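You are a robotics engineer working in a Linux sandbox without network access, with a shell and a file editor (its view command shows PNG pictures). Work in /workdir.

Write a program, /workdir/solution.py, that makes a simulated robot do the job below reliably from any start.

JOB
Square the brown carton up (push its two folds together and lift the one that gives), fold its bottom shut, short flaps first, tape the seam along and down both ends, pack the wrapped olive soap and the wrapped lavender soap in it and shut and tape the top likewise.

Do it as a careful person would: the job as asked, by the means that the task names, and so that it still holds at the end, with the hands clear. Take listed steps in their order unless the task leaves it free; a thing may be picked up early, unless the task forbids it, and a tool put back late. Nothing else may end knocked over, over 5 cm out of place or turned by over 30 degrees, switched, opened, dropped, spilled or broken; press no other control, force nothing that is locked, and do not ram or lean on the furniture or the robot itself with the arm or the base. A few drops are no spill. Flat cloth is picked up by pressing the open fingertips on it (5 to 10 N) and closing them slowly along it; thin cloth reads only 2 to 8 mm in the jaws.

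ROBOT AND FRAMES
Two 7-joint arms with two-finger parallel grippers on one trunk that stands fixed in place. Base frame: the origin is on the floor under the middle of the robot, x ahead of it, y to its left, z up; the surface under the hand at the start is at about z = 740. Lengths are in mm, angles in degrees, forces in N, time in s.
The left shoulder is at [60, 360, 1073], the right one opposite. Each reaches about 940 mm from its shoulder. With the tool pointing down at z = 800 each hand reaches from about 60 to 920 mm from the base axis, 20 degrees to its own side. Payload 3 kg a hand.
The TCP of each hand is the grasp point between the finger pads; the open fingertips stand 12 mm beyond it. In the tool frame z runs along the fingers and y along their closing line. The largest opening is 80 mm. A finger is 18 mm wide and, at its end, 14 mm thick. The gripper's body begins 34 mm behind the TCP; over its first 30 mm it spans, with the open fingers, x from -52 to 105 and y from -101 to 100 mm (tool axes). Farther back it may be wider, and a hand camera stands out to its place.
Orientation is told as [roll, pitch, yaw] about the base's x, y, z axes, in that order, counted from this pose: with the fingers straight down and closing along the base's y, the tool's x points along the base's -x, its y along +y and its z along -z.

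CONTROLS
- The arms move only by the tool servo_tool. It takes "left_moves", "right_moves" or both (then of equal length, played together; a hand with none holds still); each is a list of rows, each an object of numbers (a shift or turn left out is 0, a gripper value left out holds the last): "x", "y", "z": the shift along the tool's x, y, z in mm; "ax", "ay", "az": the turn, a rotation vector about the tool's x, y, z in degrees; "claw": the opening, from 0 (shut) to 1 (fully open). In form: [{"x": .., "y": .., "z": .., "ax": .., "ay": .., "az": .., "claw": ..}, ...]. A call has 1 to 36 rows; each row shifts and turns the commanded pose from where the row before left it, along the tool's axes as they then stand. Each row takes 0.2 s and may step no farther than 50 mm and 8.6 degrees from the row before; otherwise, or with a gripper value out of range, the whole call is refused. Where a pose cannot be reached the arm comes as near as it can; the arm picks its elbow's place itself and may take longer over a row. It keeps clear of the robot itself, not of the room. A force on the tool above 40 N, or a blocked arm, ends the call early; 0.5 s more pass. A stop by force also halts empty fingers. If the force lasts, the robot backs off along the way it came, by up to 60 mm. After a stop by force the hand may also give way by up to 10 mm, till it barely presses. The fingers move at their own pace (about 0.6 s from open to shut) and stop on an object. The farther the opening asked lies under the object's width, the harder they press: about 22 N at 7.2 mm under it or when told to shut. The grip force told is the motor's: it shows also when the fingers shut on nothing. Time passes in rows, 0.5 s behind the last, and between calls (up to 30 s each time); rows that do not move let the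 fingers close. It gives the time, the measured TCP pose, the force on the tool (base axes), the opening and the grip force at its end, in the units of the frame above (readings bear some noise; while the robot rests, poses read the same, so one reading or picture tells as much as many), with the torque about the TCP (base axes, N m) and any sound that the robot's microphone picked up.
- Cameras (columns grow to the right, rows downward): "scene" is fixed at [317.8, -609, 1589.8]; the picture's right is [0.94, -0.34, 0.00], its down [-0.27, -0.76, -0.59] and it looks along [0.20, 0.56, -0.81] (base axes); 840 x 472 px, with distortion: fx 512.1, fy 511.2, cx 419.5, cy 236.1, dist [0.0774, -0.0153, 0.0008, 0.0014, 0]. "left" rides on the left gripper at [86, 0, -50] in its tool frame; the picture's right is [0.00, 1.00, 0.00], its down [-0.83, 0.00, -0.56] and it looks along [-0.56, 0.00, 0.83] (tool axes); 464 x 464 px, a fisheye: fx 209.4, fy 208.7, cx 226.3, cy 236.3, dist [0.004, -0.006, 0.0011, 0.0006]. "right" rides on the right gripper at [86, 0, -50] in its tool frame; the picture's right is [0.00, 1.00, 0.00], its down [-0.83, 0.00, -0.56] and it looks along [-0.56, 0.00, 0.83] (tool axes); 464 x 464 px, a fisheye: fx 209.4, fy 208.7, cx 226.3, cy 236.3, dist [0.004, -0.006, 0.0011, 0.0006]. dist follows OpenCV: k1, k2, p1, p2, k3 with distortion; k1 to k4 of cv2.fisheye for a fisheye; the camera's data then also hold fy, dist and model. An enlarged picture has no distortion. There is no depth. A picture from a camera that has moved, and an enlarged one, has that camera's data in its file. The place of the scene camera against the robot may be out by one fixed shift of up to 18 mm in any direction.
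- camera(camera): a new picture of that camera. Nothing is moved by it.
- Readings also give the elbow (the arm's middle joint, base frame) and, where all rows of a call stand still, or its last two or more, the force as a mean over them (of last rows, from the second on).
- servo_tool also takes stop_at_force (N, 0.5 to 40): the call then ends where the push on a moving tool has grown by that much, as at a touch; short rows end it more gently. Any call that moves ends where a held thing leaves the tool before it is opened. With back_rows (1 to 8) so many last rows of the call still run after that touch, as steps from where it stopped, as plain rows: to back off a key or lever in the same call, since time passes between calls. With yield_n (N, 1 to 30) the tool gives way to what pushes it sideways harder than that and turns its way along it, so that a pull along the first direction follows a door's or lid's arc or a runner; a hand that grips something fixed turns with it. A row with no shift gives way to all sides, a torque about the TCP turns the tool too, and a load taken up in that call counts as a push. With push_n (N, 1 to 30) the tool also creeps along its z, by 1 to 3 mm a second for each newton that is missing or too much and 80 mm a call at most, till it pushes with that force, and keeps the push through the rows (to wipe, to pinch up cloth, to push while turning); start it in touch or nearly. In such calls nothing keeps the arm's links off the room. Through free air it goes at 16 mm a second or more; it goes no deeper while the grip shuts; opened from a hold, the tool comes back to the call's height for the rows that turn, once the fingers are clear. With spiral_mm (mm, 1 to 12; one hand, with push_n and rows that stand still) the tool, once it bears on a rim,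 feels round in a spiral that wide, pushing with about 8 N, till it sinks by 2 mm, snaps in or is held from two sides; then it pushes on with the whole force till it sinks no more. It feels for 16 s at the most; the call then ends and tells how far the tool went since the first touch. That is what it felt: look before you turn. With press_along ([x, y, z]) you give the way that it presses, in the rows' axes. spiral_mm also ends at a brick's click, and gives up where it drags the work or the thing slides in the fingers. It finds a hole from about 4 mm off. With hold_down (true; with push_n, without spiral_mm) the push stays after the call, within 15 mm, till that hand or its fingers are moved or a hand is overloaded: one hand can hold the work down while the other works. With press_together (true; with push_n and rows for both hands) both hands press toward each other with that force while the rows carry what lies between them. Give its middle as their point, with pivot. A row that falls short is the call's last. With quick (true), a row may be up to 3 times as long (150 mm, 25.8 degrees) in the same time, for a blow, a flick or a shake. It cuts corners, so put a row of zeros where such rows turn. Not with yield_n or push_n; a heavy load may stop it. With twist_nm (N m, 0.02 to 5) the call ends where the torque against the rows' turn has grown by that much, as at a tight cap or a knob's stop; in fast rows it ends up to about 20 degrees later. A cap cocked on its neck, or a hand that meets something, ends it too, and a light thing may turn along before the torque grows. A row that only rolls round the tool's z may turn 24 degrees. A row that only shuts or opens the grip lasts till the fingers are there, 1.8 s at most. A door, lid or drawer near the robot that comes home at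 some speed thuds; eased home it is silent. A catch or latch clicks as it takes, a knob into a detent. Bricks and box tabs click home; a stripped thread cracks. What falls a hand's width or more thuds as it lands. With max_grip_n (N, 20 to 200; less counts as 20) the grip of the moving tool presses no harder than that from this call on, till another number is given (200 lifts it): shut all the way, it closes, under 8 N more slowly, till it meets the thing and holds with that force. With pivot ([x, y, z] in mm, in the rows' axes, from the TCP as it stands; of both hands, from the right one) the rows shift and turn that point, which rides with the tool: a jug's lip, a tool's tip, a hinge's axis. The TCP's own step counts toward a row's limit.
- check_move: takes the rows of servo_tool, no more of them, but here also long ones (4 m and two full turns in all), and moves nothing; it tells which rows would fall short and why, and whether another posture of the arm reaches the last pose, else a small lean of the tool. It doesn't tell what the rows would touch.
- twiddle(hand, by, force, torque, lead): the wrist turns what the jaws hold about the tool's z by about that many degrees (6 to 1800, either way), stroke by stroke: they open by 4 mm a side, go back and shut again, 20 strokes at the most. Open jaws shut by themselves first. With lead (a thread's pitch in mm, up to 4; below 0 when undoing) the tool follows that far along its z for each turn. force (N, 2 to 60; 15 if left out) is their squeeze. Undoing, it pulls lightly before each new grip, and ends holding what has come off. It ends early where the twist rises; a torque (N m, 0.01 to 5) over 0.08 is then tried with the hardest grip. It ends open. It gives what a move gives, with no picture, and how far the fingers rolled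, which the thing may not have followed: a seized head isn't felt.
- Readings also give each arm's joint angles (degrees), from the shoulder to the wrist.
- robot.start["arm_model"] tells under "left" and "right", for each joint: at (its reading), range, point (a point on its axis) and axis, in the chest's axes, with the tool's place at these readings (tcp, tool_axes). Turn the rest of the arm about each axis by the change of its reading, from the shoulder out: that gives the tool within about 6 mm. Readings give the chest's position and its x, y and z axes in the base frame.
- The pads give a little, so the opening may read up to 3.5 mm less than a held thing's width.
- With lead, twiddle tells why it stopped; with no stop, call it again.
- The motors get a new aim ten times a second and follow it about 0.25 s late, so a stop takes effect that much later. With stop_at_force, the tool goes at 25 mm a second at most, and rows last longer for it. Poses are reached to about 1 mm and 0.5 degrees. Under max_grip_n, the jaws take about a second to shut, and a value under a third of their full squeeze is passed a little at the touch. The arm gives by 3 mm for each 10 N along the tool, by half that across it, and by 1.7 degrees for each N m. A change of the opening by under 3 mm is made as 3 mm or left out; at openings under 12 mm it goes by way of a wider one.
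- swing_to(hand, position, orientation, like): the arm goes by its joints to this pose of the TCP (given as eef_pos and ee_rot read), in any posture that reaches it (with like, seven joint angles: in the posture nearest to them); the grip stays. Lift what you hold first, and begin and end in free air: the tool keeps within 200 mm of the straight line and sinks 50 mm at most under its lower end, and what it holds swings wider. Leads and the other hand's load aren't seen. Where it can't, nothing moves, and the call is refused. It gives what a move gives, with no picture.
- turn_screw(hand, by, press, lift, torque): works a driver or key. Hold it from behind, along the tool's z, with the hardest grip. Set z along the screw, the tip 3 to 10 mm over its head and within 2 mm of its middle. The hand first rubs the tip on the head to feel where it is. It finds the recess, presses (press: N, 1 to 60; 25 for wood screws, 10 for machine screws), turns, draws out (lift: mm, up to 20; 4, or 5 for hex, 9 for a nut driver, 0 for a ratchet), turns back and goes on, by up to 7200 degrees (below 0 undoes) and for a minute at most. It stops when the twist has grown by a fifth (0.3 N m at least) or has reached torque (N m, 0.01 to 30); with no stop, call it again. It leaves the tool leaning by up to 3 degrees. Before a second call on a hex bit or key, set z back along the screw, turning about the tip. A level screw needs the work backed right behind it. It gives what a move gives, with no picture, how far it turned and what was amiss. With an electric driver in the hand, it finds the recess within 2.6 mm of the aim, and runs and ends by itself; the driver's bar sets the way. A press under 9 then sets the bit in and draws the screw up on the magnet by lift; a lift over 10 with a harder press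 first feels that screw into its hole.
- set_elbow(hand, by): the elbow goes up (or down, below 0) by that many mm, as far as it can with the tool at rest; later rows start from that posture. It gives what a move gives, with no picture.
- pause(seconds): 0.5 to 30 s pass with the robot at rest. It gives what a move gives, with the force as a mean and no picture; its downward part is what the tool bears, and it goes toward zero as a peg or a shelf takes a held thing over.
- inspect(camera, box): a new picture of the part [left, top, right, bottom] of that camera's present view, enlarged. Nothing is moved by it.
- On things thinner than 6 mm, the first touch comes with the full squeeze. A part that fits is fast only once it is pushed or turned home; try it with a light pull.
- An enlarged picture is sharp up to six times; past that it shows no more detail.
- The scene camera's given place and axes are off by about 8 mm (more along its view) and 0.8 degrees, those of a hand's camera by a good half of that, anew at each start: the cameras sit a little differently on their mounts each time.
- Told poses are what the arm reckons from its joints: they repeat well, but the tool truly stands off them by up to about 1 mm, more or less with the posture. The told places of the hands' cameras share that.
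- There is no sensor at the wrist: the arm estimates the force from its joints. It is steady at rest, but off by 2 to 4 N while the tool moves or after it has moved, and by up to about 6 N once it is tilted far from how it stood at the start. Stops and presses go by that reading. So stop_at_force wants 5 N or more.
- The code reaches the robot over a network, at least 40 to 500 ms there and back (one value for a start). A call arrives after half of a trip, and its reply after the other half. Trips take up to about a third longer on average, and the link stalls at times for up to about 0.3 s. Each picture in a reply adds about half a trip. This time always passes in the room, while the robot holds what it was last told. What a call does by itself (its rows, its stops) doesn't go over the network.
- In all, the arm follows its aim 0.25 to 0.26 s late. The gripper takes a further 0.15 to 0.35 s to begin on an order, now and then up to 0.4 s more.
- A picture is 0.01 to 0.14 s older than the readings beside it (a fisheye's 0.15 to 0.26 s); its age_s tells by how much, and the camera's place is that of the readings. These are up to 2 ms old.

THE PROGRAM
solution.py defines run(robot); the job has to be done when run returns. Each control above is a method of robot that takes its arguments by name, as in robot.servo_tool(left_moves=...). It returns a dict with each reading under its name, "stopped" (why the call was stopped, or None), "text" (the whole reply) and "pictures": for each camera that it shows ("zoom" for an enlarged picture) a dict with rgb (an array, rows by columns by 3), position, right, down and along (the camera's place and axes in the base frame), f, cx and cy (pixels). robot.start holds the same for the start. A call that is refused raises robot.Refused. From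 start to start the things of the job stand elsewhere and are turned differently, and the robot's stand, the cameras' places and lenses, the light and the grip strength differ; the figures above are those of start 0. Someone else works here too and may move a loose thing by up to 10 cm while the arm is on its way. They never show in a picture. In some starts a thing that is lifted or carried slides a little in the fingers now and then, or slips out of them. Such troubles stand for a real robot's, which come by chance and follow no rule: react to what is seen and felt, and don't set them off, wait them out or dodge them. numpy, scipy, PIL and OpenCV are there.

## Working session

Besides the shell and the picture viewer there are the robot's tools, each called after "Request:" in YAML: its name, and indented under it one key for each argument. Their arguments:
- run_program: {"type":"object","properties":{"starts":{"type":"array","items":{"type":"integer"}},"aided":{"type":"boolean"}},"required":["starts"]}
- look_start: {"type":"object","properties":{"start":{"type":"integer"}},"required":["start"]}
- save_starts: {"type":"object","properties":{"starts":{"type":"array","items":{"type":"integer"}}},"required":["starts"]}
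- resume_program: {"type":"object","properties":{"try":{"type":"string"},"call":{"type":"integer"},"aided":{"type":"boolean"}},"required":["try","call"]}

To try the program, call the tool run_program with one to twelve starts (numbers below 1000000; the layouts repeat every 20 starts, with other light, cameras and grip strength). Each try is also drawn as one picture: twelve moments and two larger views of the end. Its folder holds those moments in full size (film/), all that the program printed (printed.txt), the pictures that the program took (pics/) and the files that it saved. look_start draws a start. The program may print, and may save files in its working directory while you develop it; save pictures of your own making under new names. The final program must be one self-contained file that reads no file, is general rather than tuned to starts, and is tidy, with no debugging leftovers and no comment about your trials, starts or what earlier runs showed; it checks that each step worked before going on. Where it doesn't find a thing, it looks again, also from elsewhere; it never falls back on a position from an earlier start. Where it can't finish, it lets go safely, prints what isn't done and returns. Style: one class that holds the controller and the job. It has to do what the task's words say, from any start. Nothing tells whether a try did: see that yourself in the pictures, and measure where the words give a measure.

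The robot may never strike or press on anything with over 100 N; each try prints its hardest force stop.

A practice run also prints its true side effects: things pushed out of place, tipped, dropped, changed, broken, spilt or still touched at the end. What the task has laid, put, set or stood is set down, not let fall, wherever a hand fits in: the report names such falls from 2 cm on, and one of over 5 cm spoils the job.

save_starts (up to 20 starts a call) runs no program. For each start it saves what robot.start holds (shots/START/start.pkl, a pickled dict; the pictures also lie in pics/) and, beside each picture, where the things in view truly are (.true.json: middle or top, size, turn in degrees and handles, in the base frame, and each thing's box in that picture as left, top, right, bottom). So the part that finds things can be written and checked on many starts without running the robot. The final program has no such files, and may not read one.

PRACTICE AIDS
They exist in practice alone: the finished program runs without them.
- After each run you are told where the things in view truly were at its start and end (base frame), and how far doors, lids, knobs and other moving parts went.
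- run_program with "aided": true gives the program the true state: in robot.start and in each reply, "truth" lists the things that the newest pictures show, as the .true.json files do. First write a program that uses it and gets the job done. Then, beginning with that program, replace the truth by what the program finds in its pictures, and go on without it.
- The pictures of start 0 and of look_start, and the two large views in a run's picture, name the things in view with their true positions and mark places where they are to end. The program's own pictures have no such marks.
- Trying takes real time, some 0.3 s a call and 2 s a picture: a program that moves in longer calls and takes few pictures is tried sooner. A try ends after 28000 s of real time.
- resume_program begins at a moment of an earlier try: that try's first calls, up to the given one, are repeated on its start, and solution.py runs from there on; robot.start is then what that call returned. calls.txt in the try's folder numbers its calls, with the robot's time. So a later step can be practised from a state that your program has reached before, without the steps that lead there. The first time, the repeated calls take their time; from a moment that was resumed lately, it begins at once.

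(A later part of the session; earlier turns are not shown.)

```bash
cd /workdir; cat src/a_head.py src/b_ctl.py
```

```text
"""Square up a flat carton, shut and tape its bottom, pack two soaps, shut and tape its top.

Lengths are in mm, angles in degrees, forces in N. A pose is a pair (position, rotation matrix).
A thing's place is (x, y, yaw). The hand cameras do all the seeing.
"""
import itertools
import math

import cv2
import numpy as np
from scipy.optimize import least_squares, minimize
from scipy.spatial.transform import Rotation

X, Y, Z = np.eye(3)
TOOL_DOWN = np.diag([-1.0, 1.0, -1.0])
HANDS = {'left': 1, 'right': -1}
LEFT_SHOULDER = (60, 360)
TABLE = 740.0
FINGERTIP = (0, 0, 12)

# The carton: outer half length and half width, crease to crease height, length of a flap.
HALF_LENGTH, HALF_WIDTH, HEIGHT, FLAP = 113.0, 78.0, 101.0, 76.0
LONG_WALL, END_WALL = 220.0, 150.0
SOAP = (120.0, 52.0, 40.0)
# In the tape gun's frame: where it is held, and the middle of its roller.
GUN_GRIP, GUN_ROLLER = (-50.0, -17.0, 31.0), (141.3, -50.3, 26.0)

# Colours as (log red/green, log blue/green), counted from those of the table top.
COLOURS = {'table': (0.0, 0.0), 'grey': (0.15, 0.14), 'floor': (0.26, 0.04), 'card': (0.34, -0.18),
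           'olive': (-0.37, -0.26), 'lavender': (0.49, 0.69), 'red': (1.05, -0.04), 'roll': (0.58, -0.6)}
CELL = 4.0
MAP_X, MAP_Y = np.arange(120, 1000, CELL), np.arange(-950, 750, CELL)


def vec(*values):
    return np.array(values, float)


def unit(v):
    return np.asarray(v, float) / np.linalg.norm(v)


def rot(axis, degrees):
    return Rotation.from_rotvec(unit(axis) * math.radians(degrees)).as_matrix()


def sin(degrees):
    return math.sin(math.radians(degrees))


def cos(degrees):
    return math.cos(math.radians(degrees))


def wrap(angle, period=360):
    return (angle + period / 2) % period - period / 2


def heading(v):
    return math.degrees(math.atan2(v[1], v[0]))


def angle_between(a, b):
    return math.degrees(Rotation.from_matrix(a.T @ b).magnitude())


def axes(z, x):
    """The rotation with this z axis and an x axis as near as can be to the one given."""
    z = unit(z)
    x = unit(x - np.dot(x, z) * z)
    return np.column_stack([x, np.cross(z, x), z])


def down(yaw):
    return rot(Z, yaw) @ TOOL_DOWN


def leaning(hand, degrees):
    """Fingers closing along x, the camera on the hand's own side, the wrist leaning out to that side."""
    return rot(X, -HANDS[hand] * degrees) @ down(-90 * HANDS[hand])


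def level(roll):
    """Fingers pointing to the robot's left, the camera rolled by this much from the top toward the front."""
    return rot(Y, roll) @ axes(Y, Z)


def raised(pose, height):
    return pose[0] + Z * height, pose[1]


def tip(point, rotation, offset=FINGERTIP):
    """The pose that puts this point of the tool on that point of the room."""
    return point - rotation @ vec(*offset), rotation


def placed(place, points, z=TABLE):
    """Points given in a thing's own frame, in the base frame."""
    c, s = cos(place[2]), sin(place[2])
    return np.asarray(points, float) @ vec((c, s, 0), (-s, c, 0), (0, 0, 1)) + vec(place[0], place[1], z)


def block(xs, ys, zs):
    return vec(*itertools.product(xs, ys, zs))


def disc(x, y, radius, zs):
    return vec(*((x + radius * cos(a), y + radius * sin(a), z) for a in range(0, 360, 15) for z in zs))


def flat_shape(place):
    """The flat carton about its middle; x runs from the fold of the lower layer to the one that lifts."""
    return [placed(place, block((-186, 186), (-51, 51), (1, 10))),
            placed(place, block((-182, 182), (-126, 126), (2, 11)))]


def tube_shape(place):
    """The carton lying on a long wall, about that wall's middle; place[3] is the end walls' angle."""
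    x, z = END_WALL * cos(place[3]), 6 + END_WALL * sin(place[3])
    corners = ((-HALF_LENGTH, 0), (HALF_LENGTH, 0), (x - HALF_LENGTH, z), (x + HALF_LENGTH, z))
    return [placed(place, [(a, y, b) for a, b in corners for y in (-125, 125)])]


def standing_shape(place, rim, long_angle, short_angle, skew):
    """The standing carton, x along its seam, its upper flaps folded inward and its end walls askew by these angles."""
    parts = [block((-HALF_LENGTH, HALF_LENGTH), (-HALF_WIDTH, HALF_WIDTH), (TABLE - rim, 1))]
    for side in (-1, 1):
        parts.append(vec(*((x, side * (HALF_WIDTH - 1 - r * sin(long_angle)), r * cos(long_angle))
                           for x in (-107, 107) for r in (0, FLAP))))
        parts.append(vec(*((side * (HALF_LENGTH - 1 - r * sin(short_angle)), y, r * cos(short_angle) - 4)
                           for y in (-72, 72) for r in (0, FLAP))))
    shear = vec((1, 0, 0), (sin(skew), cos(skew), 0), (0, 0, 1))
    return [placed(place, part @ shear, rim) for part in parts]


def soap_shape(place, width=SOAP[1], height=SOAP[2], foot=TABLE):
    """The band of a soap's wrapper and its two coloured ends."""
    return [placed(place, block(span, (-width / 2, width / 2), (0, height)), foot)
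            for span in ((-31, 31), (-SOAP[0] / 2, -31), (31, SOAP[0] / 2))]


def gun_shape(place):
    """The tape gun's roll, hub and handle, and the tape on its way to the roller."""
    tape = [(u, v, z) for u, v in ((82, 35), (131, -56)) for z in (2, 50)]
    return [placed(place, part) for part in (disc(36, 10, 52.5, (2, 50)), disc(36, 10, 30, (50, 57)),
                                             block((-153, -27), (-28, -6), (17, 41)), tape)]


def pixels(view, points):
    """Where points of the room fall in a fisheye picture."""
    local = (np.asarray(points, float) - view['position']) @ view['axes']
    r = np.hypot(local[..., 0], local[..., 1]) + 1e-9
    t = np.arctan2(r, local[..., 2])
    k = view['dist']
    gain = t * (1 + t ** 2 * (k[0] + t ** 2 * (k[1] + t ** 2 * (k[2] + t ** 2 * k[3])))) / r
    return local[..., :2] * gain[..., None] * view['focal'] + view['centre']


def sample(view, points, layer):
    """A layer of the picture at a grid of points, and which of them the picture shows."""
    uv = pixels(view, points).astype(np.float32)
    shown = (np.linalg.norm(uv - view['centre'], axis=-1) < 218) & (uv[..., 1] < view['centre'][1] + 52)
    return cv2.remap(view[layer], uv[..., 0], uv[..., 1], cv2.INTER_LINEAR), shown


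def likeness(chroma, names):
    """From -1 to 1: how much nearer each pixel is to one of these colours than to any other."""
    gaps = {name: np.linalg.norm(chroma - vec(*colour), axis=-1) for name, colour in COLOURS.items()}
    own = np.min([gaps[name] for name in names], axis=0)
    other = np.min([gap for name, gap in gaps.items() if name not in names], axis=0)
    return np.clip((other - own) / 0.15, -1, 1)


def map_points(z):
    return np.stack(np.broadcast_arrays(MAP_X[:, None], MAP_Y[None, :], float(z)), axis=-1)


def cells(points):
    """Points of the room as (column, row) of the table's map."""
    points = np.asarray(points, float)
    return np.rint(np.stack([points[..., 1] - MAP_Y[0], points[..., 0] - MAP_X[0]], -1) / CELL).astype(np.int32)


def footprint(parts):
    """The cells of the map that these convex parts cover."""
    mask = np.zeros((len(MAP_X), len(MAP_Y)), np.uint8)
    for part in parts:
        cv2.fillConvexPoly(mask, cv2.convexHull(cells(part)), 1)
    return mask


def depth(mask):
    """How far each cell lies within a mask; below zero outside it."""
    return CELL * (cv2.distanceTransform(mask, cv2.DIST_L2, 5) - cv2.distanceTransform(1 - mask, cv2.DIST_L2, 5))


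def room(field, place, xs, ys):
    """The least value of a map over a rectangle in a thing's own frame."""
    grid = np.stack(np.meshgrid(np.linspace(*xs, 12), np.linspace(*ys, 12), [0]), -1).reshape(-1, 3)
    column, row = cells(placed(place, grid)).T
    return field[row.clip(0, len(MAP_X) - 1), column.clip(0, len(MAP_Y) - 1)].min()


def blobs(mask):
    """The connected patches of a mask over the map, largest first, each as an array of (x, y)."""
    count, labels, stats, _ = cv2.connectedComponentsWithStats(mask.astype(np.uint8))
    order = sorted(range(1, count), key=lambda k: -stats[k, cv2.CC_STAT_AREA])[:6]
    return [np.argwhere(labels == k) * CELL + (MAP_X[0], MAP_Y[0]) for k in order]


def long_axis(points):
    """The place of the smallest rectangle round these points, its length and its width."""
    (x, y), (a, b), turn = cv2.minAreaRect(points.astype(np.float32))
    return vec(x, y, turn if a > b else turn + 90), max(a, b), min(a, b)


class Packer:
    """Drives the two arms and does the job; a step that cannot be done raises RuntimeError."""

    def __init__(self, robot):
        self.robot = robot
        self.state = dict(robot.start)
        self.aim = {hand: self.pose(hand) for hand in HANDS}
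        self.heard = set()
        self.mount = {hand: np.zeros(6) for hand in HANDS}
        self.table_colour = {}
        self.ground = self.obstacles = self.spot = self.sweep = None
        self.carton = self.gun = self.gun_home = None
        self.soaps = {}
        self.rim = TABLE + FLAP + HEIGHT
        self.skew = self.gun_slip = 0.0

    # ---- moving ----

    def call(self, control, **arguments):
        reply = getattr(self.robot, control)(**arguments)
        self.state.update(reply)
        for line in reply['text'].splitlines():
            if 'heard' in line:
                self.heard.update(sound for sound in ('rip', 'snap', 'thud') if sound in line)
        dbg_reply(self, control, reply)  #D
        return reply

    def pose(self, hand):
        turn = Rotation.from_euler('xyz', self.state[hand + '_ee_rot'], degrees=True).as_matrix()
        return vec(*self.state[hand + '_eef_pos']), turn @ TOOL_DOWN

    def force(self, hand):
        return vec(*self.state[hand + '_wrist_force'])

    def width(self, hand):
        return self.state[hand + '_width']

    def move(self, left=None, right=None, step=35, loaded=False, opening=None, **options):
        """Take one hand or both through lists of poses; tells whether they got through unstopped.

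        The arms give under load, so a loaded move goes on from the last aim and not from the measured pose.
        """
        ways = {hand: way for hand, way in (('left', left), ('right', right)) if way}
        if not loaded:
            self.aim.update({hand: self.pose(hand) for hand in ways})
        tracks = {hand: [self.aim[hand]] for hand in ways}
        for goals in zip(*ways.values()):
            legs = [(track, *track[-1], *goal) for track, goal in zip(tracks.values(), goals)]
            count = max(math.ceil(max(np.linalg.norm(q - p) / step, angle_between(a, b) / 7, 1))
                        for _, p, a, q, b in legs)
            for track, p, a, q, b in legs:
                turn = Rotation.from_matrix(a.T @ b).as_rotvec()
                track += [(p + (q - p) * k / count, a @ Rotation.from_rotvec(turn * k / count).as_matrix())
                          for k in range(1, count + 1)]
        for first in range(0, len(next(iter(tracks.values()))) - 1, 36):
            parts = {hand: track[first:first + 37] for hand, track in tracks.items()}
            moves = {hand + '_moves': self.rows(part, opening) for hand, part in parts.items()}
            reply = self.call('servo_tool', **moves, **options)
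            if reply['stopped'] or 'out of reach' in reply['text']:
                self.aim.update({hand: self.pose(hand) for hand in ways})
                return False
            self.aim.update({hand: part[-1] for hand, part in parts.items()})
        return True

    @staticmethod
    def rows(track, opening):
        rows = []
        for (p, a), (q, b) in zip(track, track[1:]):
            steps = (*a.T @ (q - p), *Rotation.from_matrix(a.T @ b).as_rotvec(degrees=True))
            rows.append(dict(zip(('x', 'y', 'z', 'ax', 'ay', 'az'), map(float, steps))))
            if opening is not None:
                rows[-1]['claw'] = opening / 80
        return rows

    def go(self, hand, *way, **options):
        self.need(self.move(**{hand: way}, **options), f'the {hand} hand does not get through')

    def both(self, pairs, **options):
        self.need(self.move(*zip(*pairs), **options), 'the hands do not get through')

    def feel(self, hand, *way, force, **options):
        """Move a hand till it meets something; tells whether it did."""
        through = self.move(**{hand: way}, stop_at_force=force, **options)
        self.need(through or self.state['stopped'], f'the {hand} hand cannot reach')
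        return not through

    def shifted(self, hand, *shift):
        position, rotation = self.pose(hand)
        return position + vec(*shift), rotation

    def jaws(self, opening, *hands):
        self.call('servo_tool', **{hand + '_moves': [{'claw': opening / 80}, {}, {}] for hand in hands})

    @staticmethod
    def need(condition, trouble):
        if not condition:
            raise RuntimeError(trouble)

    # ---- seeing ----

    def look(self, *hands):
        """A view from each of these hands' cameras, taken at rest."""
        self.call('pause', seconds=0.5)
        return [self.view(hand, self.call('camera', camera=hand)['pictures'][hand]) for hand in hands]

    def view(self, hand, picture):
        smooth = cv2.GaussianBlur(picture['rgb'].astype(np.float32), (0, 0), 0.7) + 2
        chroma = np.log(smooth[..., ::2] / smooth[..., 1:2])
        if hand not in self.table_colour:
            middle = chroma[40:280, 80:390].reshape(-1, 2)
            colour = np.median(middle[middle[:, 0] < -0.06], axis=0)
            for _ in range(4):
                colour = np.median(middle[np.linalg.norm(middle - colour, axis=1) < 0.1], axis=0)
            self.table_colour[hand] = colour
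        told = np.column_stack([picture['right'], picture['down'], picture['along']])
        view = {'hand': hand, 'told': (vec(*picture['position']), Rotation.from_matrix(told).as_matrix()),
                'focal': vec(picture['f'], picture['fy']), 'centre': vec(picture['cx'], picture['cy']),
                'dist': vec(*picture['dist']), 'chroma': chroma - self.table_colour[hand],
                'grey': cv2.cvtColor(picture['rgb'], cv2.COLOR_RGB2GRAY)}
        return self.mounted(view, self.mount[hand])

    @staticmethod
    def mounted(view, error):
        """The view with its camera shifted and turned on its mount by this much."""
        position, told = view['told']
        turn = Rotation.from_rotvec(np.radians(error[3:])).as_matrix()
        return dict(view, position=position + told @ error[:3], axes=told @ turn)

    def calibrate(self, views):
        """Find how each camera sits on its mount: rays to the same detail in two views must meet."""
        sift, found = cv2.SIFT_create(1500, contrastThreshold=0.02, enable_precise_upscale=True), []
        for view in views:
            mask = np.zeros_like(view['grey'])
            cv2.circle(mask, tuple(int(c) for c in view['centre']), 210, 255, -1)
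            mask[int(view['centre'][1]) + 50:] = 0
            points, marks = sift.detectAndCompute(view['grey'], mask)
            flat = (vec(*(point.pt for point in points)) - view['centre']) / view['focal']
            flat = cv2.fisheye.undistortPoints(flat[:, None], np.eye(3), view['dist'])[:, 0]
            rays = np.column_stack([flat, np.ones(len(flat))])
            found.append((rays / np.linalg.norm(rays, axis=1, keepdims=True), marks))
        pairs = []
        for i, j in itertools.combinations(range(len(views)), 2):
            good = [(a.queryIdx, a.trainIdx) for a, b in cv2.BFMatcher().knnMatch(found[i][1], found[j][1], k=2)
                    if a.distance < 0.75 * b.distance]
            if good:
                pairs.append((i, j, found[i][0][[a for a, _ in good]], found[j][0][[b for _, b in good]]))

        def misses(errors):
            cameras = [self.mounted(view, errors[:6] if view['hand'] == 'left' else errors[6:]) for view in views]
            result = []
            for i, j, first, second in pairs:
                a, b = first @ cameras[i]['axes'].T, second @ cameras[j]['axes'].T
                base = unit(cameras[j]['position'] - cameras[i]['position'])
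                across_a, across_b = np.cross(base, a), np.cross(base, b)
                result.append(210 * np.sum(across_a * b, 1) / np.sqrt(np.sum(across_a ** 2 + across_b ** 2, 1)))
            return np.concatenate(result)

        errors, spread = np.zeros(12), np.tile([4, 4, 4, 0.4, 0.4, 0.4], 2)
        for limit in (7, 1.5, 0.8):
            keep = np.abs(misses(errors)) < limit
            errors = least_squares(lambda e: np.concatenate([misses(e)[keep], 0.5 * e / spread]), errors,
                                   loss='soft_l1', f_scale=0.3, x_scale=spread).x
        print('calib', keep.sum(), len(keep), np.std(misses(errors)[keep]).round(2), errors.round(2).tolist())  #D
        self.need(keep.sum() > 40, 'the cameras see too little detail to be calibrated')
        self.mount = {'left': errors[:6], 'right': errors[6:]}
        return [self.mounted(view, self.mount[view['hand']]) for view in views]

    @staticmethod
    def fit(views, colours, shape, guess, steps, plain=0):
        """Move a shape (convex parts, the first few plain ones of other colours) till it best covers these colours.

        Gives its parameters and a grade up to 1: the share of it that has the colour, less that of its surround.
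        """
        guess, steps, frames = vec(*guess), vec(*steps), []
        corners = np.vstack(shape(guess))
        middle = (corners.min(0) + corners.max(0)) / 2
        radius = np.linalg.norm(corners - middle, axis=1).max() + 3 * steps[0]
        for view in views:
            facing = axes(middle - view['position'], view['axes'][:, 0])
            focal = 170 * np.linalg.norm(middle - view['position']) / radius
            grid = (np.arange(400) - 200) / focal
            rays = np.stack(np.broadcast_arrays(grid[None, :], grid[:, None], 1.0), -1) @ facing.T
            chroma, shown = sample(view, view['position'] + rays, 'chroma')
            frames.append((view['position'], facing, focal, (likeness(chroma, colours) * shown).astype(np.float32)))

        def outlines(values):
            parts = shape(values)
            for position, facing, focal, weight in frames:
                mask = np.zeros(weight.shape, np.uint8)
                for k in np.argsort([-np.linalg.norm(part.mean(0) - position) for part in parts]):
                    local = (parts[k] - position) @ facing
                    uv = np.rint(16 * (local[:, :2] / np.maximum(local[:, 2:], 10) * focal + 200)).astype(np.int32)
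                    cv2.fillConvexPoly(mask, cv2.convexHull(uv), int(k >= plain), shift=4)
                yield mask, weight

        def cost(values):
            return -sum(float(weight[mask > 0].sum()) for mask, weight in outlines(values))

        for scale in (1, 0.4, 0.15):
            simplex = np.vstack([guess, guess + np.diag(steps * scale)])
            guess = minimize(cost, guess, method='Nelder-Mead',
                             options={'initial_simplex': simplex, 'xatol': 0.1, 'fatol': 1e9}).x
        inside, around = [], []
        for mask, weight in outlines(guess):
            inside.append(weight[(mask > 0) & (weight != 0)] > 0)
            around.append(weight[(cv2.dilate(mask, np.ones((21, 21))) > cv2.dilate(mask, np.ones((7, 7))))] > 0)
        inside, around = np.concatenate(inside), np.concatenate(around)
        return guess, inside.mean() - around.mean() if len(inside) > 500 else 0.0

    @staticmethod
    def plan(views, colours, z):
        """For each cell of the map, at height z: how many views show these colours there, and how many see it."""
        hits = seen = 0
        for view in views:
            chroma, shown = sample(view, map_points(z), 'chroma')
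            hits, seen = hits + (shown & (likeness(chroma, colours) > 0)), seen + shown
        return hits, seen

    def patches(self, views, colours, z, bridge=1):
        """The patches that have these colours at height z in most of the views that see them."""
        hits, seen = self.plan(views, colours, z)
        mask = cv2.morphologyEx((hits > 0.6 * seen).astype(np.uint8), cv2.MORPH_OPEN, np.ones((2, 2)))
        return blobs(cv2.morphologyEx(mask, cv2.MORPH_CLOSE, np.ones((bridge, bridge))))

    def find_flat(self, views):
        """The flat carton's place; the slots between its upper flaps tell its two folds apart."""
        for patch in self.patches(views, ['card'], TABLE + 10, bridge=4)[:2]:
            guess, length, width = long_axis(patch)
            if length < 250 or width < 150:
                continue
            place, grade = self.fit(views, ['card'], flat_shape, guess, (12, 12, 5))
            if grade > 0.7:
                strip = np.stack(np.meshgrid(np.arange(-60, 61), np.r_[-115:-60, 60:115], [10]), -1)[:, :, 0]
                shade = 0
                for view in views:
                    grey, shown = sample(view, placed(place, strip), 'grey')
                    shade = shade + (grey * shown).sum(0) / np.maximum(shown.sum(0), 1) * shown.all(1).mean()
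                return place + vec(0, 0, 0 if shade[15:36].min() < shade[85:106].min() else 180)
        return None

    def find_soap(self, views, name):
        """A soap's place on the table and the height that it lies with."""
        ends = self.patches(views, [name], TABLE + 30)
        for pair in itertools.combinations([end for end in ends[:4] if len(end) > 12], 2):
            a, b = (end.mean(0) for end in pair)
            if 70 < np.linalg.norm(a - b) < 115:
                guess, fits = (*(a + b) / 2, heading(a - b)), []
                for width, height, bonus in ((SOAP[1], SOAP[2], 0.03), (SOAP[2], SOAP[1], 0)):
                    place, grade = self.fit(views, [name], lambda p: soap_shape(p, width, height), guess,
                                            (6, 6, 6), plain=1)
                    fits.append((grade + bonus, height, place))
                grade, height, place = max(fits, key=lambda f: f[:2])
                if grade < 0.8: print(f'  {name} grades', np.round([f[0] * 100 for f in fits]))  #D
                if grade > 0.6:
                    return vec(*place[:2], wrap(place[2] + 110, 180) - 110, height)
        return None

    def find_gun(self, views):
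        """The tape gun's place: its red handle points at the roll."""
        for roll in self.patches(views, ['roll', 'red'], TABLE + 40, bridge=3)[:3]:
            guess, length, _ = long_axis(roll)
            if length > 90:
                fits = [self.fit(views, ['roll', 'red'], gun_shape, (*placed((*guess[:2], yaw), (30, 0, 0))[:2], yaw),
                                 (12, 12, 8)) for yaw in (guess[2], guess[2] + 180)]
                place, grade = max(fits, key=lambda f: f[1])
                if grade < 0.75: print('  gun grades', np.round([f[1] * 100 for f in fits]))  #D
                if grade > 0.6:
                    return vec(*place[:2], wrap(place[2]))
        return None
```

```bash
cd /workdir; cat src/c_survey.py src/d_square.py
```

```text
    # ---- finding the things and making room ----

    def overview(self, count=1):
        """Views of the whole table from up to three places for each hand."""
        views = []
        for x, y, z, turn, lean in ((500, 240, 1160, 0, 0), (480, 230, 1090, 45, -12), (620, 300, 1120, 90, 28))[:count]:
            poses = [(vec(x, side * y - 40, z), rot(Z, side * (90 - turn)) @ leaning(hand, lean))
                     for hand, side in HANDS.items()]
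            self.move(*([pose] for pose in poses), opening=80)
            views += self.look(*HANDS)
        return views

    def survey(self):
        views = [self.view(hand, self.robot.start['pictures'][hand]) for hand in HANDS]
        self.both([[self.shifted(hand, -30, 30 * side, 70) for hand, side in HANDS.items()]])
        views = self.calibrate(views + self.overview(3))[2:]
        for _ in range(3):
            self.carton, self.gun = self.find_flat(views), self.find_gun(views)
            self.soaps = {name: self.find_soap(views, name) for name in ('olive', 'lavender')}
            if all(thing is not None for thing in (self.carton, self.gun, *self.soaps.values())):
                break
            views = self.overview(3)
        else:
            raise RuntimeError('the carton, the tape gun and both soaps are not all to be seen')
        self.gun_home = self.gun
        self.map_table(views)
        self.spot = self.choose_spot()
        self.sweep = [self.carton]
        for _ in range(3):
            self.sweep += list(self.route_flat(self.sweep[-1]))
        dbg_survey(self)  #D

    def map_table(self, views):
        """For each cell of the map: how far it lies within the table's edge, and how far from what must stay."""
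        hits, seen = self.plan(views, ['table'], TABLE)
        bare = cv2.morphologyEx((hits > 0.4 * seen).astype(np.uint8), cv2.MORPH_OPEN, np.ones((4, 4)))
        free = blobs(bare)[0]
        front = np.percentile([free[free[:, 1] == y, 0].min() for y in np.unique(free[:, 1]) if abs(y) < 350], 25)
        side = np.median([free[free[:, 0] == x, 1].max() for x in np.unique(free[:, 0]) if front < x < front + 300])
        top = ((MAP_X[:, None] >= front) & (MAP_Y[None, :] <= side)).astype(np.uint8)
        loose = flat_shape(self.carton) + [np.vstack(soap_shape(soap)) for soap in self.soaps.values()]
        covered = top & (1 - bare) & (1 - cv2.dilate(footprint(loose), np.ones((11, 11))))
        fixed = cv2.morphologyEx(covered, cv2.MORPH_OPEN, np.ones((6, 6))) | footprint(gun_shape(self.gun))
        self.ground, self.obstacles = depth(top), depth(1 - fixed)
        print('table front', front, 'left', side)  #D

    def choose_spot(self):
        """Where to work: on the table, with room for the gun behind, and where the right arm can tape."""
        def merit(place):
            lack = min(room(self.ground, place, (-113, 113), (-113, 113)) - 20,
                       room(self.obstacles, place, (-130, 195), (-80, 80)) - 15,
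                       room(self.obstacles, place, (-130, 130), (-330, 130)) - 15, 0)
            return 10 * lack - 0.3 * abs(place[0] - 560) - 0.3 * abs(place[1] - 70) - max(0, 650 - sum(place[:2]))

        return max((vec(x, y, 0) for x in range(450, 661, 10) for y in range(0, 201, 10)), key=merit)

    def choose_parking(self, name):
        """A place for this soap, out of the way of the work, where the left hand can take it when it is packed."""
        soap, other = self.soaps[name], next(place for key, place in self.soaps.items() if key != name)
        zones = (((-140, 140), (-280, 140)), ((-70, 70), (0, 290)), ((-260, 260), (-60, 60)))
        parts = [placed(self.spot, block(xs, ys, [0])) for xs, ys in zones]
        parts += [np.vstack(flat_shape(place)) for place in self.sweep]
        idle, beside = depth(1 - footprint(parts)), depth(1 - footprint(soap_shape(other)))
        around = depth(1 - footprint([placed(self.spot, block((-115, 115), (-127, 127), [0]))]))

        def merit(place):
            reach = np.linalg.norm(placed(place, (90, 0, 0))[:2] - LEFT_SHOULDER)
            lack = min(room(self.ground, place, (-60, 60), (-26, 26)) - 20, room(idle, place, (-60, 60), (-26, 26)) - 10,
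                       room(beside, place, (-60, 60), (-55, 55)) - 10, room(around, place, (-130, 180), (-90, 90)) - 10,
                       room(self.obstacles, place, (-130, 180), (-105, 105)) - 25, 750 - reach, reach - 330, 0)
            return 20 * lack - 0.3 * np.linalg.norm(place[:2] - soap[:2]) + 160 * np.array_equal(place, soap[:3])

        choices = [vec(x, y, yaw) for x in range(380, 800, 15) for y in range(120, 520, 15) for yaw in (-180, -90)]
        return max([soap[:3]] + choices, key=merit)

    def search(self, hand, find, last, ahead=0):
        """Hold the hand over a thing and find it there; if it is gone, look over the table and try again."""
        for _ in range(6):
            if last is not None:
                hover = placed(last, (ahead, 0, 220)), rot(Z, last[2]) @ rot(Y, 15) @ TOOL_DOWN
                self.move(**{hand: [hover]}, opening=70)
                found = find(self.look(hand))
                if found is not None and np.linalg.norm(found[:2] - last[:2]) < 20:
                    return found
                last = found
            if last is None:
                self.rise()
                last = find(self.overview(2))
        raise RuntimeError('a thing cannot be found any more')

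    def rise(self):
        self.move(*([self.shifted(hand, 0, 0, max(1, 1060 - self.pose(hand)[0][2]))] for hand in HANDS), step=25)

    def pick_soap(self, name, tilt=0):
        """Take a soap across its width with the left hand; gives the grip's pose in the soap's frame.

        A tilt raises the camera's side of the hand, and the grip then lies off the middle toward that side.
        """
        for _ in range(4):
            self.soaps[name] = soap = self.search('left', lambda views: self.find_soap(views, name), self.soaps[name])
            print(name, soap, dbg_true(f'wrapped {name} soap'))  #D
            point, rotation = vec(-0.8 * tilt, 0, soap[3] - 7), rot(Y, tilt) @ TOOL_DOWN
            grip = placed(soap, point), rot(Z, soap[2]) @ rotation
            self.go('left', raised(grip, 100), raised(grip, 30))
            if not self.feel('left', grip, force=10, step=5):
                self.jaws(0, 'left')
                if abs(self.width('left') - (SOAP[1] + SOAP[2] - soap[3])) < 6:
                    if self.move(left=[raised(grip, 60)], step=15) and self.width('left') > 30:
                        return point, rotation
            self.let_go('left', 70, 100)
        raise RuntimeError(f'the {name} soap cannot be picked up')

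    def let_go(self, hand, opening, rise):
        self.jaws(opening, hand)
        self.go(hand, self.shifted(hand, 0, 0, rise), step=20)

    def park_soaps(self):
        """Set the soaps aside, the one with more room for the fingers first."""
        def finger_room(name):
            other = next(place for key, place in self.soaps.items() if key != name)
            fingers = placed(self.soaps[name], ((0, -45, 0), (0, 45, 0)))
            body = placed(other, block(np.linspace(-60, 60, 9), (-26, 26), [0]))
            return np.linalg.norm(fingers[:, None] - body, axis=2).min()

        for name in sorted(self.soaps, key=finger_room, reverse=True):
            for _ in range(4):
                goal = self.choose_parking(name)
                print('park', name, self.soaps[name], goal)  #D
                if np.linalg.norm(goal[:2] - self.soaps[name][:2]) < 1:
                    break
                point, rotation = self.pick_soap(name)
                position, turn = placed(goal, point), rot(Z, goal[2]) @ rotation
                if self.move(left=[(position + Z * 60, turn), (position + Z * 12, turn)], step=25):
                    self.feel('left', (position - Z, turn), force=8, step=4)
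                held = self.width('left') > 30
                self.let_go('left', 70, 110)
                if held:
                    self.soaps[name] = vec(*goal, self.soaps[name][3])
                    break
                self.soaps[name] = self.find_soap(self.overview(2), name)
                self.need(self.soaps[name] is not None, f'the {name} soap slipped and cannot be found')
            else:
                raise RuntimeError(f'the {name} soap keeps slipping')

    # ---- squaring the carton up ----

    def see_flat(self):
        for attempt in range(3):
            if attempt == 0:
                self.both([[(vec(self.carton[0], self.carton[1] + side * 170, 1000), leaning(hand, 10))
                            for hand, side in HANDS.items()]], opening=0)
            found = self.find_flat(self.overview(attempt + 1) if attempt else self.look(*HANDS))
            if found is not None:
                self.carton = found
                dbg_flat(self)  #D
                return
        raise RuntimeError('the flat carton cannot be found')

    def route_flat(self, start):
        """Places for the flat carton to slide through: to where it has room to turn, round, and on to the spot."""
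        goal = self.spot[:2] - (0, END_WALL / 2)
        turn = wrap(-90 - start[2])
        part = turn / max(1, math.ceil(abs(turn) / 70))

        def route(via, spacing):
            way = [start, vec(*via, start[2]), vec(*via, start[2] + part)]
            way += [vec(*goal, start[2] + part)] * int(part == turn)
            return np.vstack([start] + [np.linspace(a, b, 2 + int(max(abs(b - a) / spacing)))[1:]
                                        for a, b in zip(way, way[1:])])

        def merit(via):
            lack = [min(room(self.obstacles, place, (-186, 186), (-127, 127)) - 20,
                        room(self.ground, place, (-60, 60), (-60, 60)), 0) for place in route(via, (40, 40, 12))[1:]]
            return 5 * sum(lack) - np.linalg.norm(via - goal)

        vias = [goal + (x, y) for x in range(-120, 61, 20) for y in range(-100, 41, 20)]
        return route(max(vias, key=merit), (9, 9, 2.5))

    def slide_flat(self):
        """Press on the flat carton with a fingertip of each hand and slide it to the work spot."""
        for _ in range(7):
            self.see_flat()
            off = placed(self.carton, (-END_WALL / 2, 0, 0))[:2] - self.spot[:2]
            if np.linalg.norm(off) < 15 and abs(wrap(self.carton[2] + 90)) < 4:
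                return
            way = self.route_flat(self.carton)
            print('route', way[0], way[-1])  #D
            middle = (way[0][2] + way[-1][2]) / 2
            toward = rot(Z, -middle) @ Y
            far = min(160 / max(abs(toward[0]), 0.01), 105 / max(abs(toward[1]), 0.01))

            def pressing(place, height):
                return [tip(placed(place, toward * reach + Z * height), rot(Z, place[2] - middle) @ leaning(hand, 0))
                        for hand, reach in zip(HANDS, (far, far - 210))]

            self.both([pressing(way[0], 150), pressing(way[0], 30)], opening=0)
            self.both([pressing(way[0], 13)], step=5)
            self.both([pressing(way[0], 13)] * 8, loaded=True, push_n=10)
            dbg(self, 'pressed'); dbg_q(self, 'q')  #D
            self.move(*zip(*(pressing(place, 13) for place in way[1:])), loaded=True, push_n=10)
            dbg(self, 'slid'); dbg_q(self, 'q')  #D
            self.both([[self.shifted(hand, 0, 0, 80) for hand in HANDS]], step=20)
            self.carton = way[-1]
        raise RuntimeError('the flat carton does not slide to the work spot')

    def watch(self, middle, height):
        """Views of the carton from above its left and its right side."""
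        self.both([[(vec(middle[0], middle[1] + side * 160, height + 220), leaning(hand, 15))
                    for hand, side in HANDS.items()]], opening=0)
        return self.look(*HANDS)

    def see_tube(self, guess):
        """The place of the lying carton and the angle of its end walls."""
        views = self.watch(guess, TABLE + 150)
        fits = [self.fit(views, ['card'], tube_shape, (*guess[:3], angle), (15, 15, 4, 10)) for angle in (85, 45, 8)]
        found, grade = max(fits, key=lambda f: f[1])
        print('tube', found, round(grade, 2), dbg_true('brown carton'), TRUTH.get('brown carton right wall', {}).get('now'))  #D
        self.need(grade > 0.7, 'the carton cannot be found while it is squared up')
        return found

    def square_up(self):
        """Push the two folds together, lift the one that gives, and fold on past square so that it stays."""
        place = vec(*placed(self.carton, (-75, 0, 0))[:2], self.carton[2])
        turn = rot(Z, place[2] + 90)

        def stop(push, lean):
            return tip(placed(place, (push - 130, 0, 0)), turn @ leaning('left', lean), (9, 0, 12))

        def fold(angle, push, press, lean):
            corner = (110 + END_WALL * cos(angle) - push, 0, 7 + END_WALL * sin(angle) - press)
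            return tip(placed(place, corner), turn @ leaning('right', -lean), (-9, 0, 1.3))

        apart = stop(-12, 5), fold(2.3, -12, 0, 15)
        self.both([[raised(pose, height) for pose in apart] for height in (120, 15)], opening=80)
        self.both([apart], step=5)
        push = 9
        for _ in range(2):
            self.both([(stop(push, 5), fold(2.3, push, 0, 15))], step=3, loaded=True)
            dbg(self, f'squeezed {push:.1f}')  #D
            push = min(push + (29 - (self.force('left')[1] - self.force('right')[1]) / 2) / 2.2, 20)
        # angle of the end walls, lean of the left hand, squeeze let out, press from above, lean of the right hand
        stages = ((6, 5, 0, 0, 15), (12, 5, 2, 0, 15), (20, 5, 5, 1, 15), (30, 8, 7, 1, 15), (45, 14, 8, 1, 20),
                  (60, 20, 9, 2, 25), (75, 20, 9, 2, 30), (88, 20, 10, 6, 35))
        for angle, left_lean, ease, press, lean in stages:
            self.both([(stop(push - ease, left_lean), fold(angle, push - ease, press, lean))], step=5, loaded=True)
            if angle in (12, 45, 75, 88): dbg(self, f'angle {angle}', 'left')  #D
        self.go('left', self.shifted('left', 0, 40, 20), self.shifted('left', 0, 170, 200), step=20)
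        self.go('right', fold(104, -36, 6, 42), *[fold(angle, -36, 6, 42) for angle in (114, 122)], step=6, loaded=True)
        dbg(self, 'over', 'right')  #D
        self.feel('right', *[fold(angle, -36, 6, 42) for angle in (128, 135, 142)], force=15, step=5, loaded=True)
        dbg(self, 'limit', 'right')  #D
        self.go('right', *[fold(angle, -30, -2, 35) for angle in range(125, 70, -10)], step=8)
        self.go('right', self.shifted('right', 0, -40, 100))
        self.carton = self.see_tube(place + (0, -30, 0))
```

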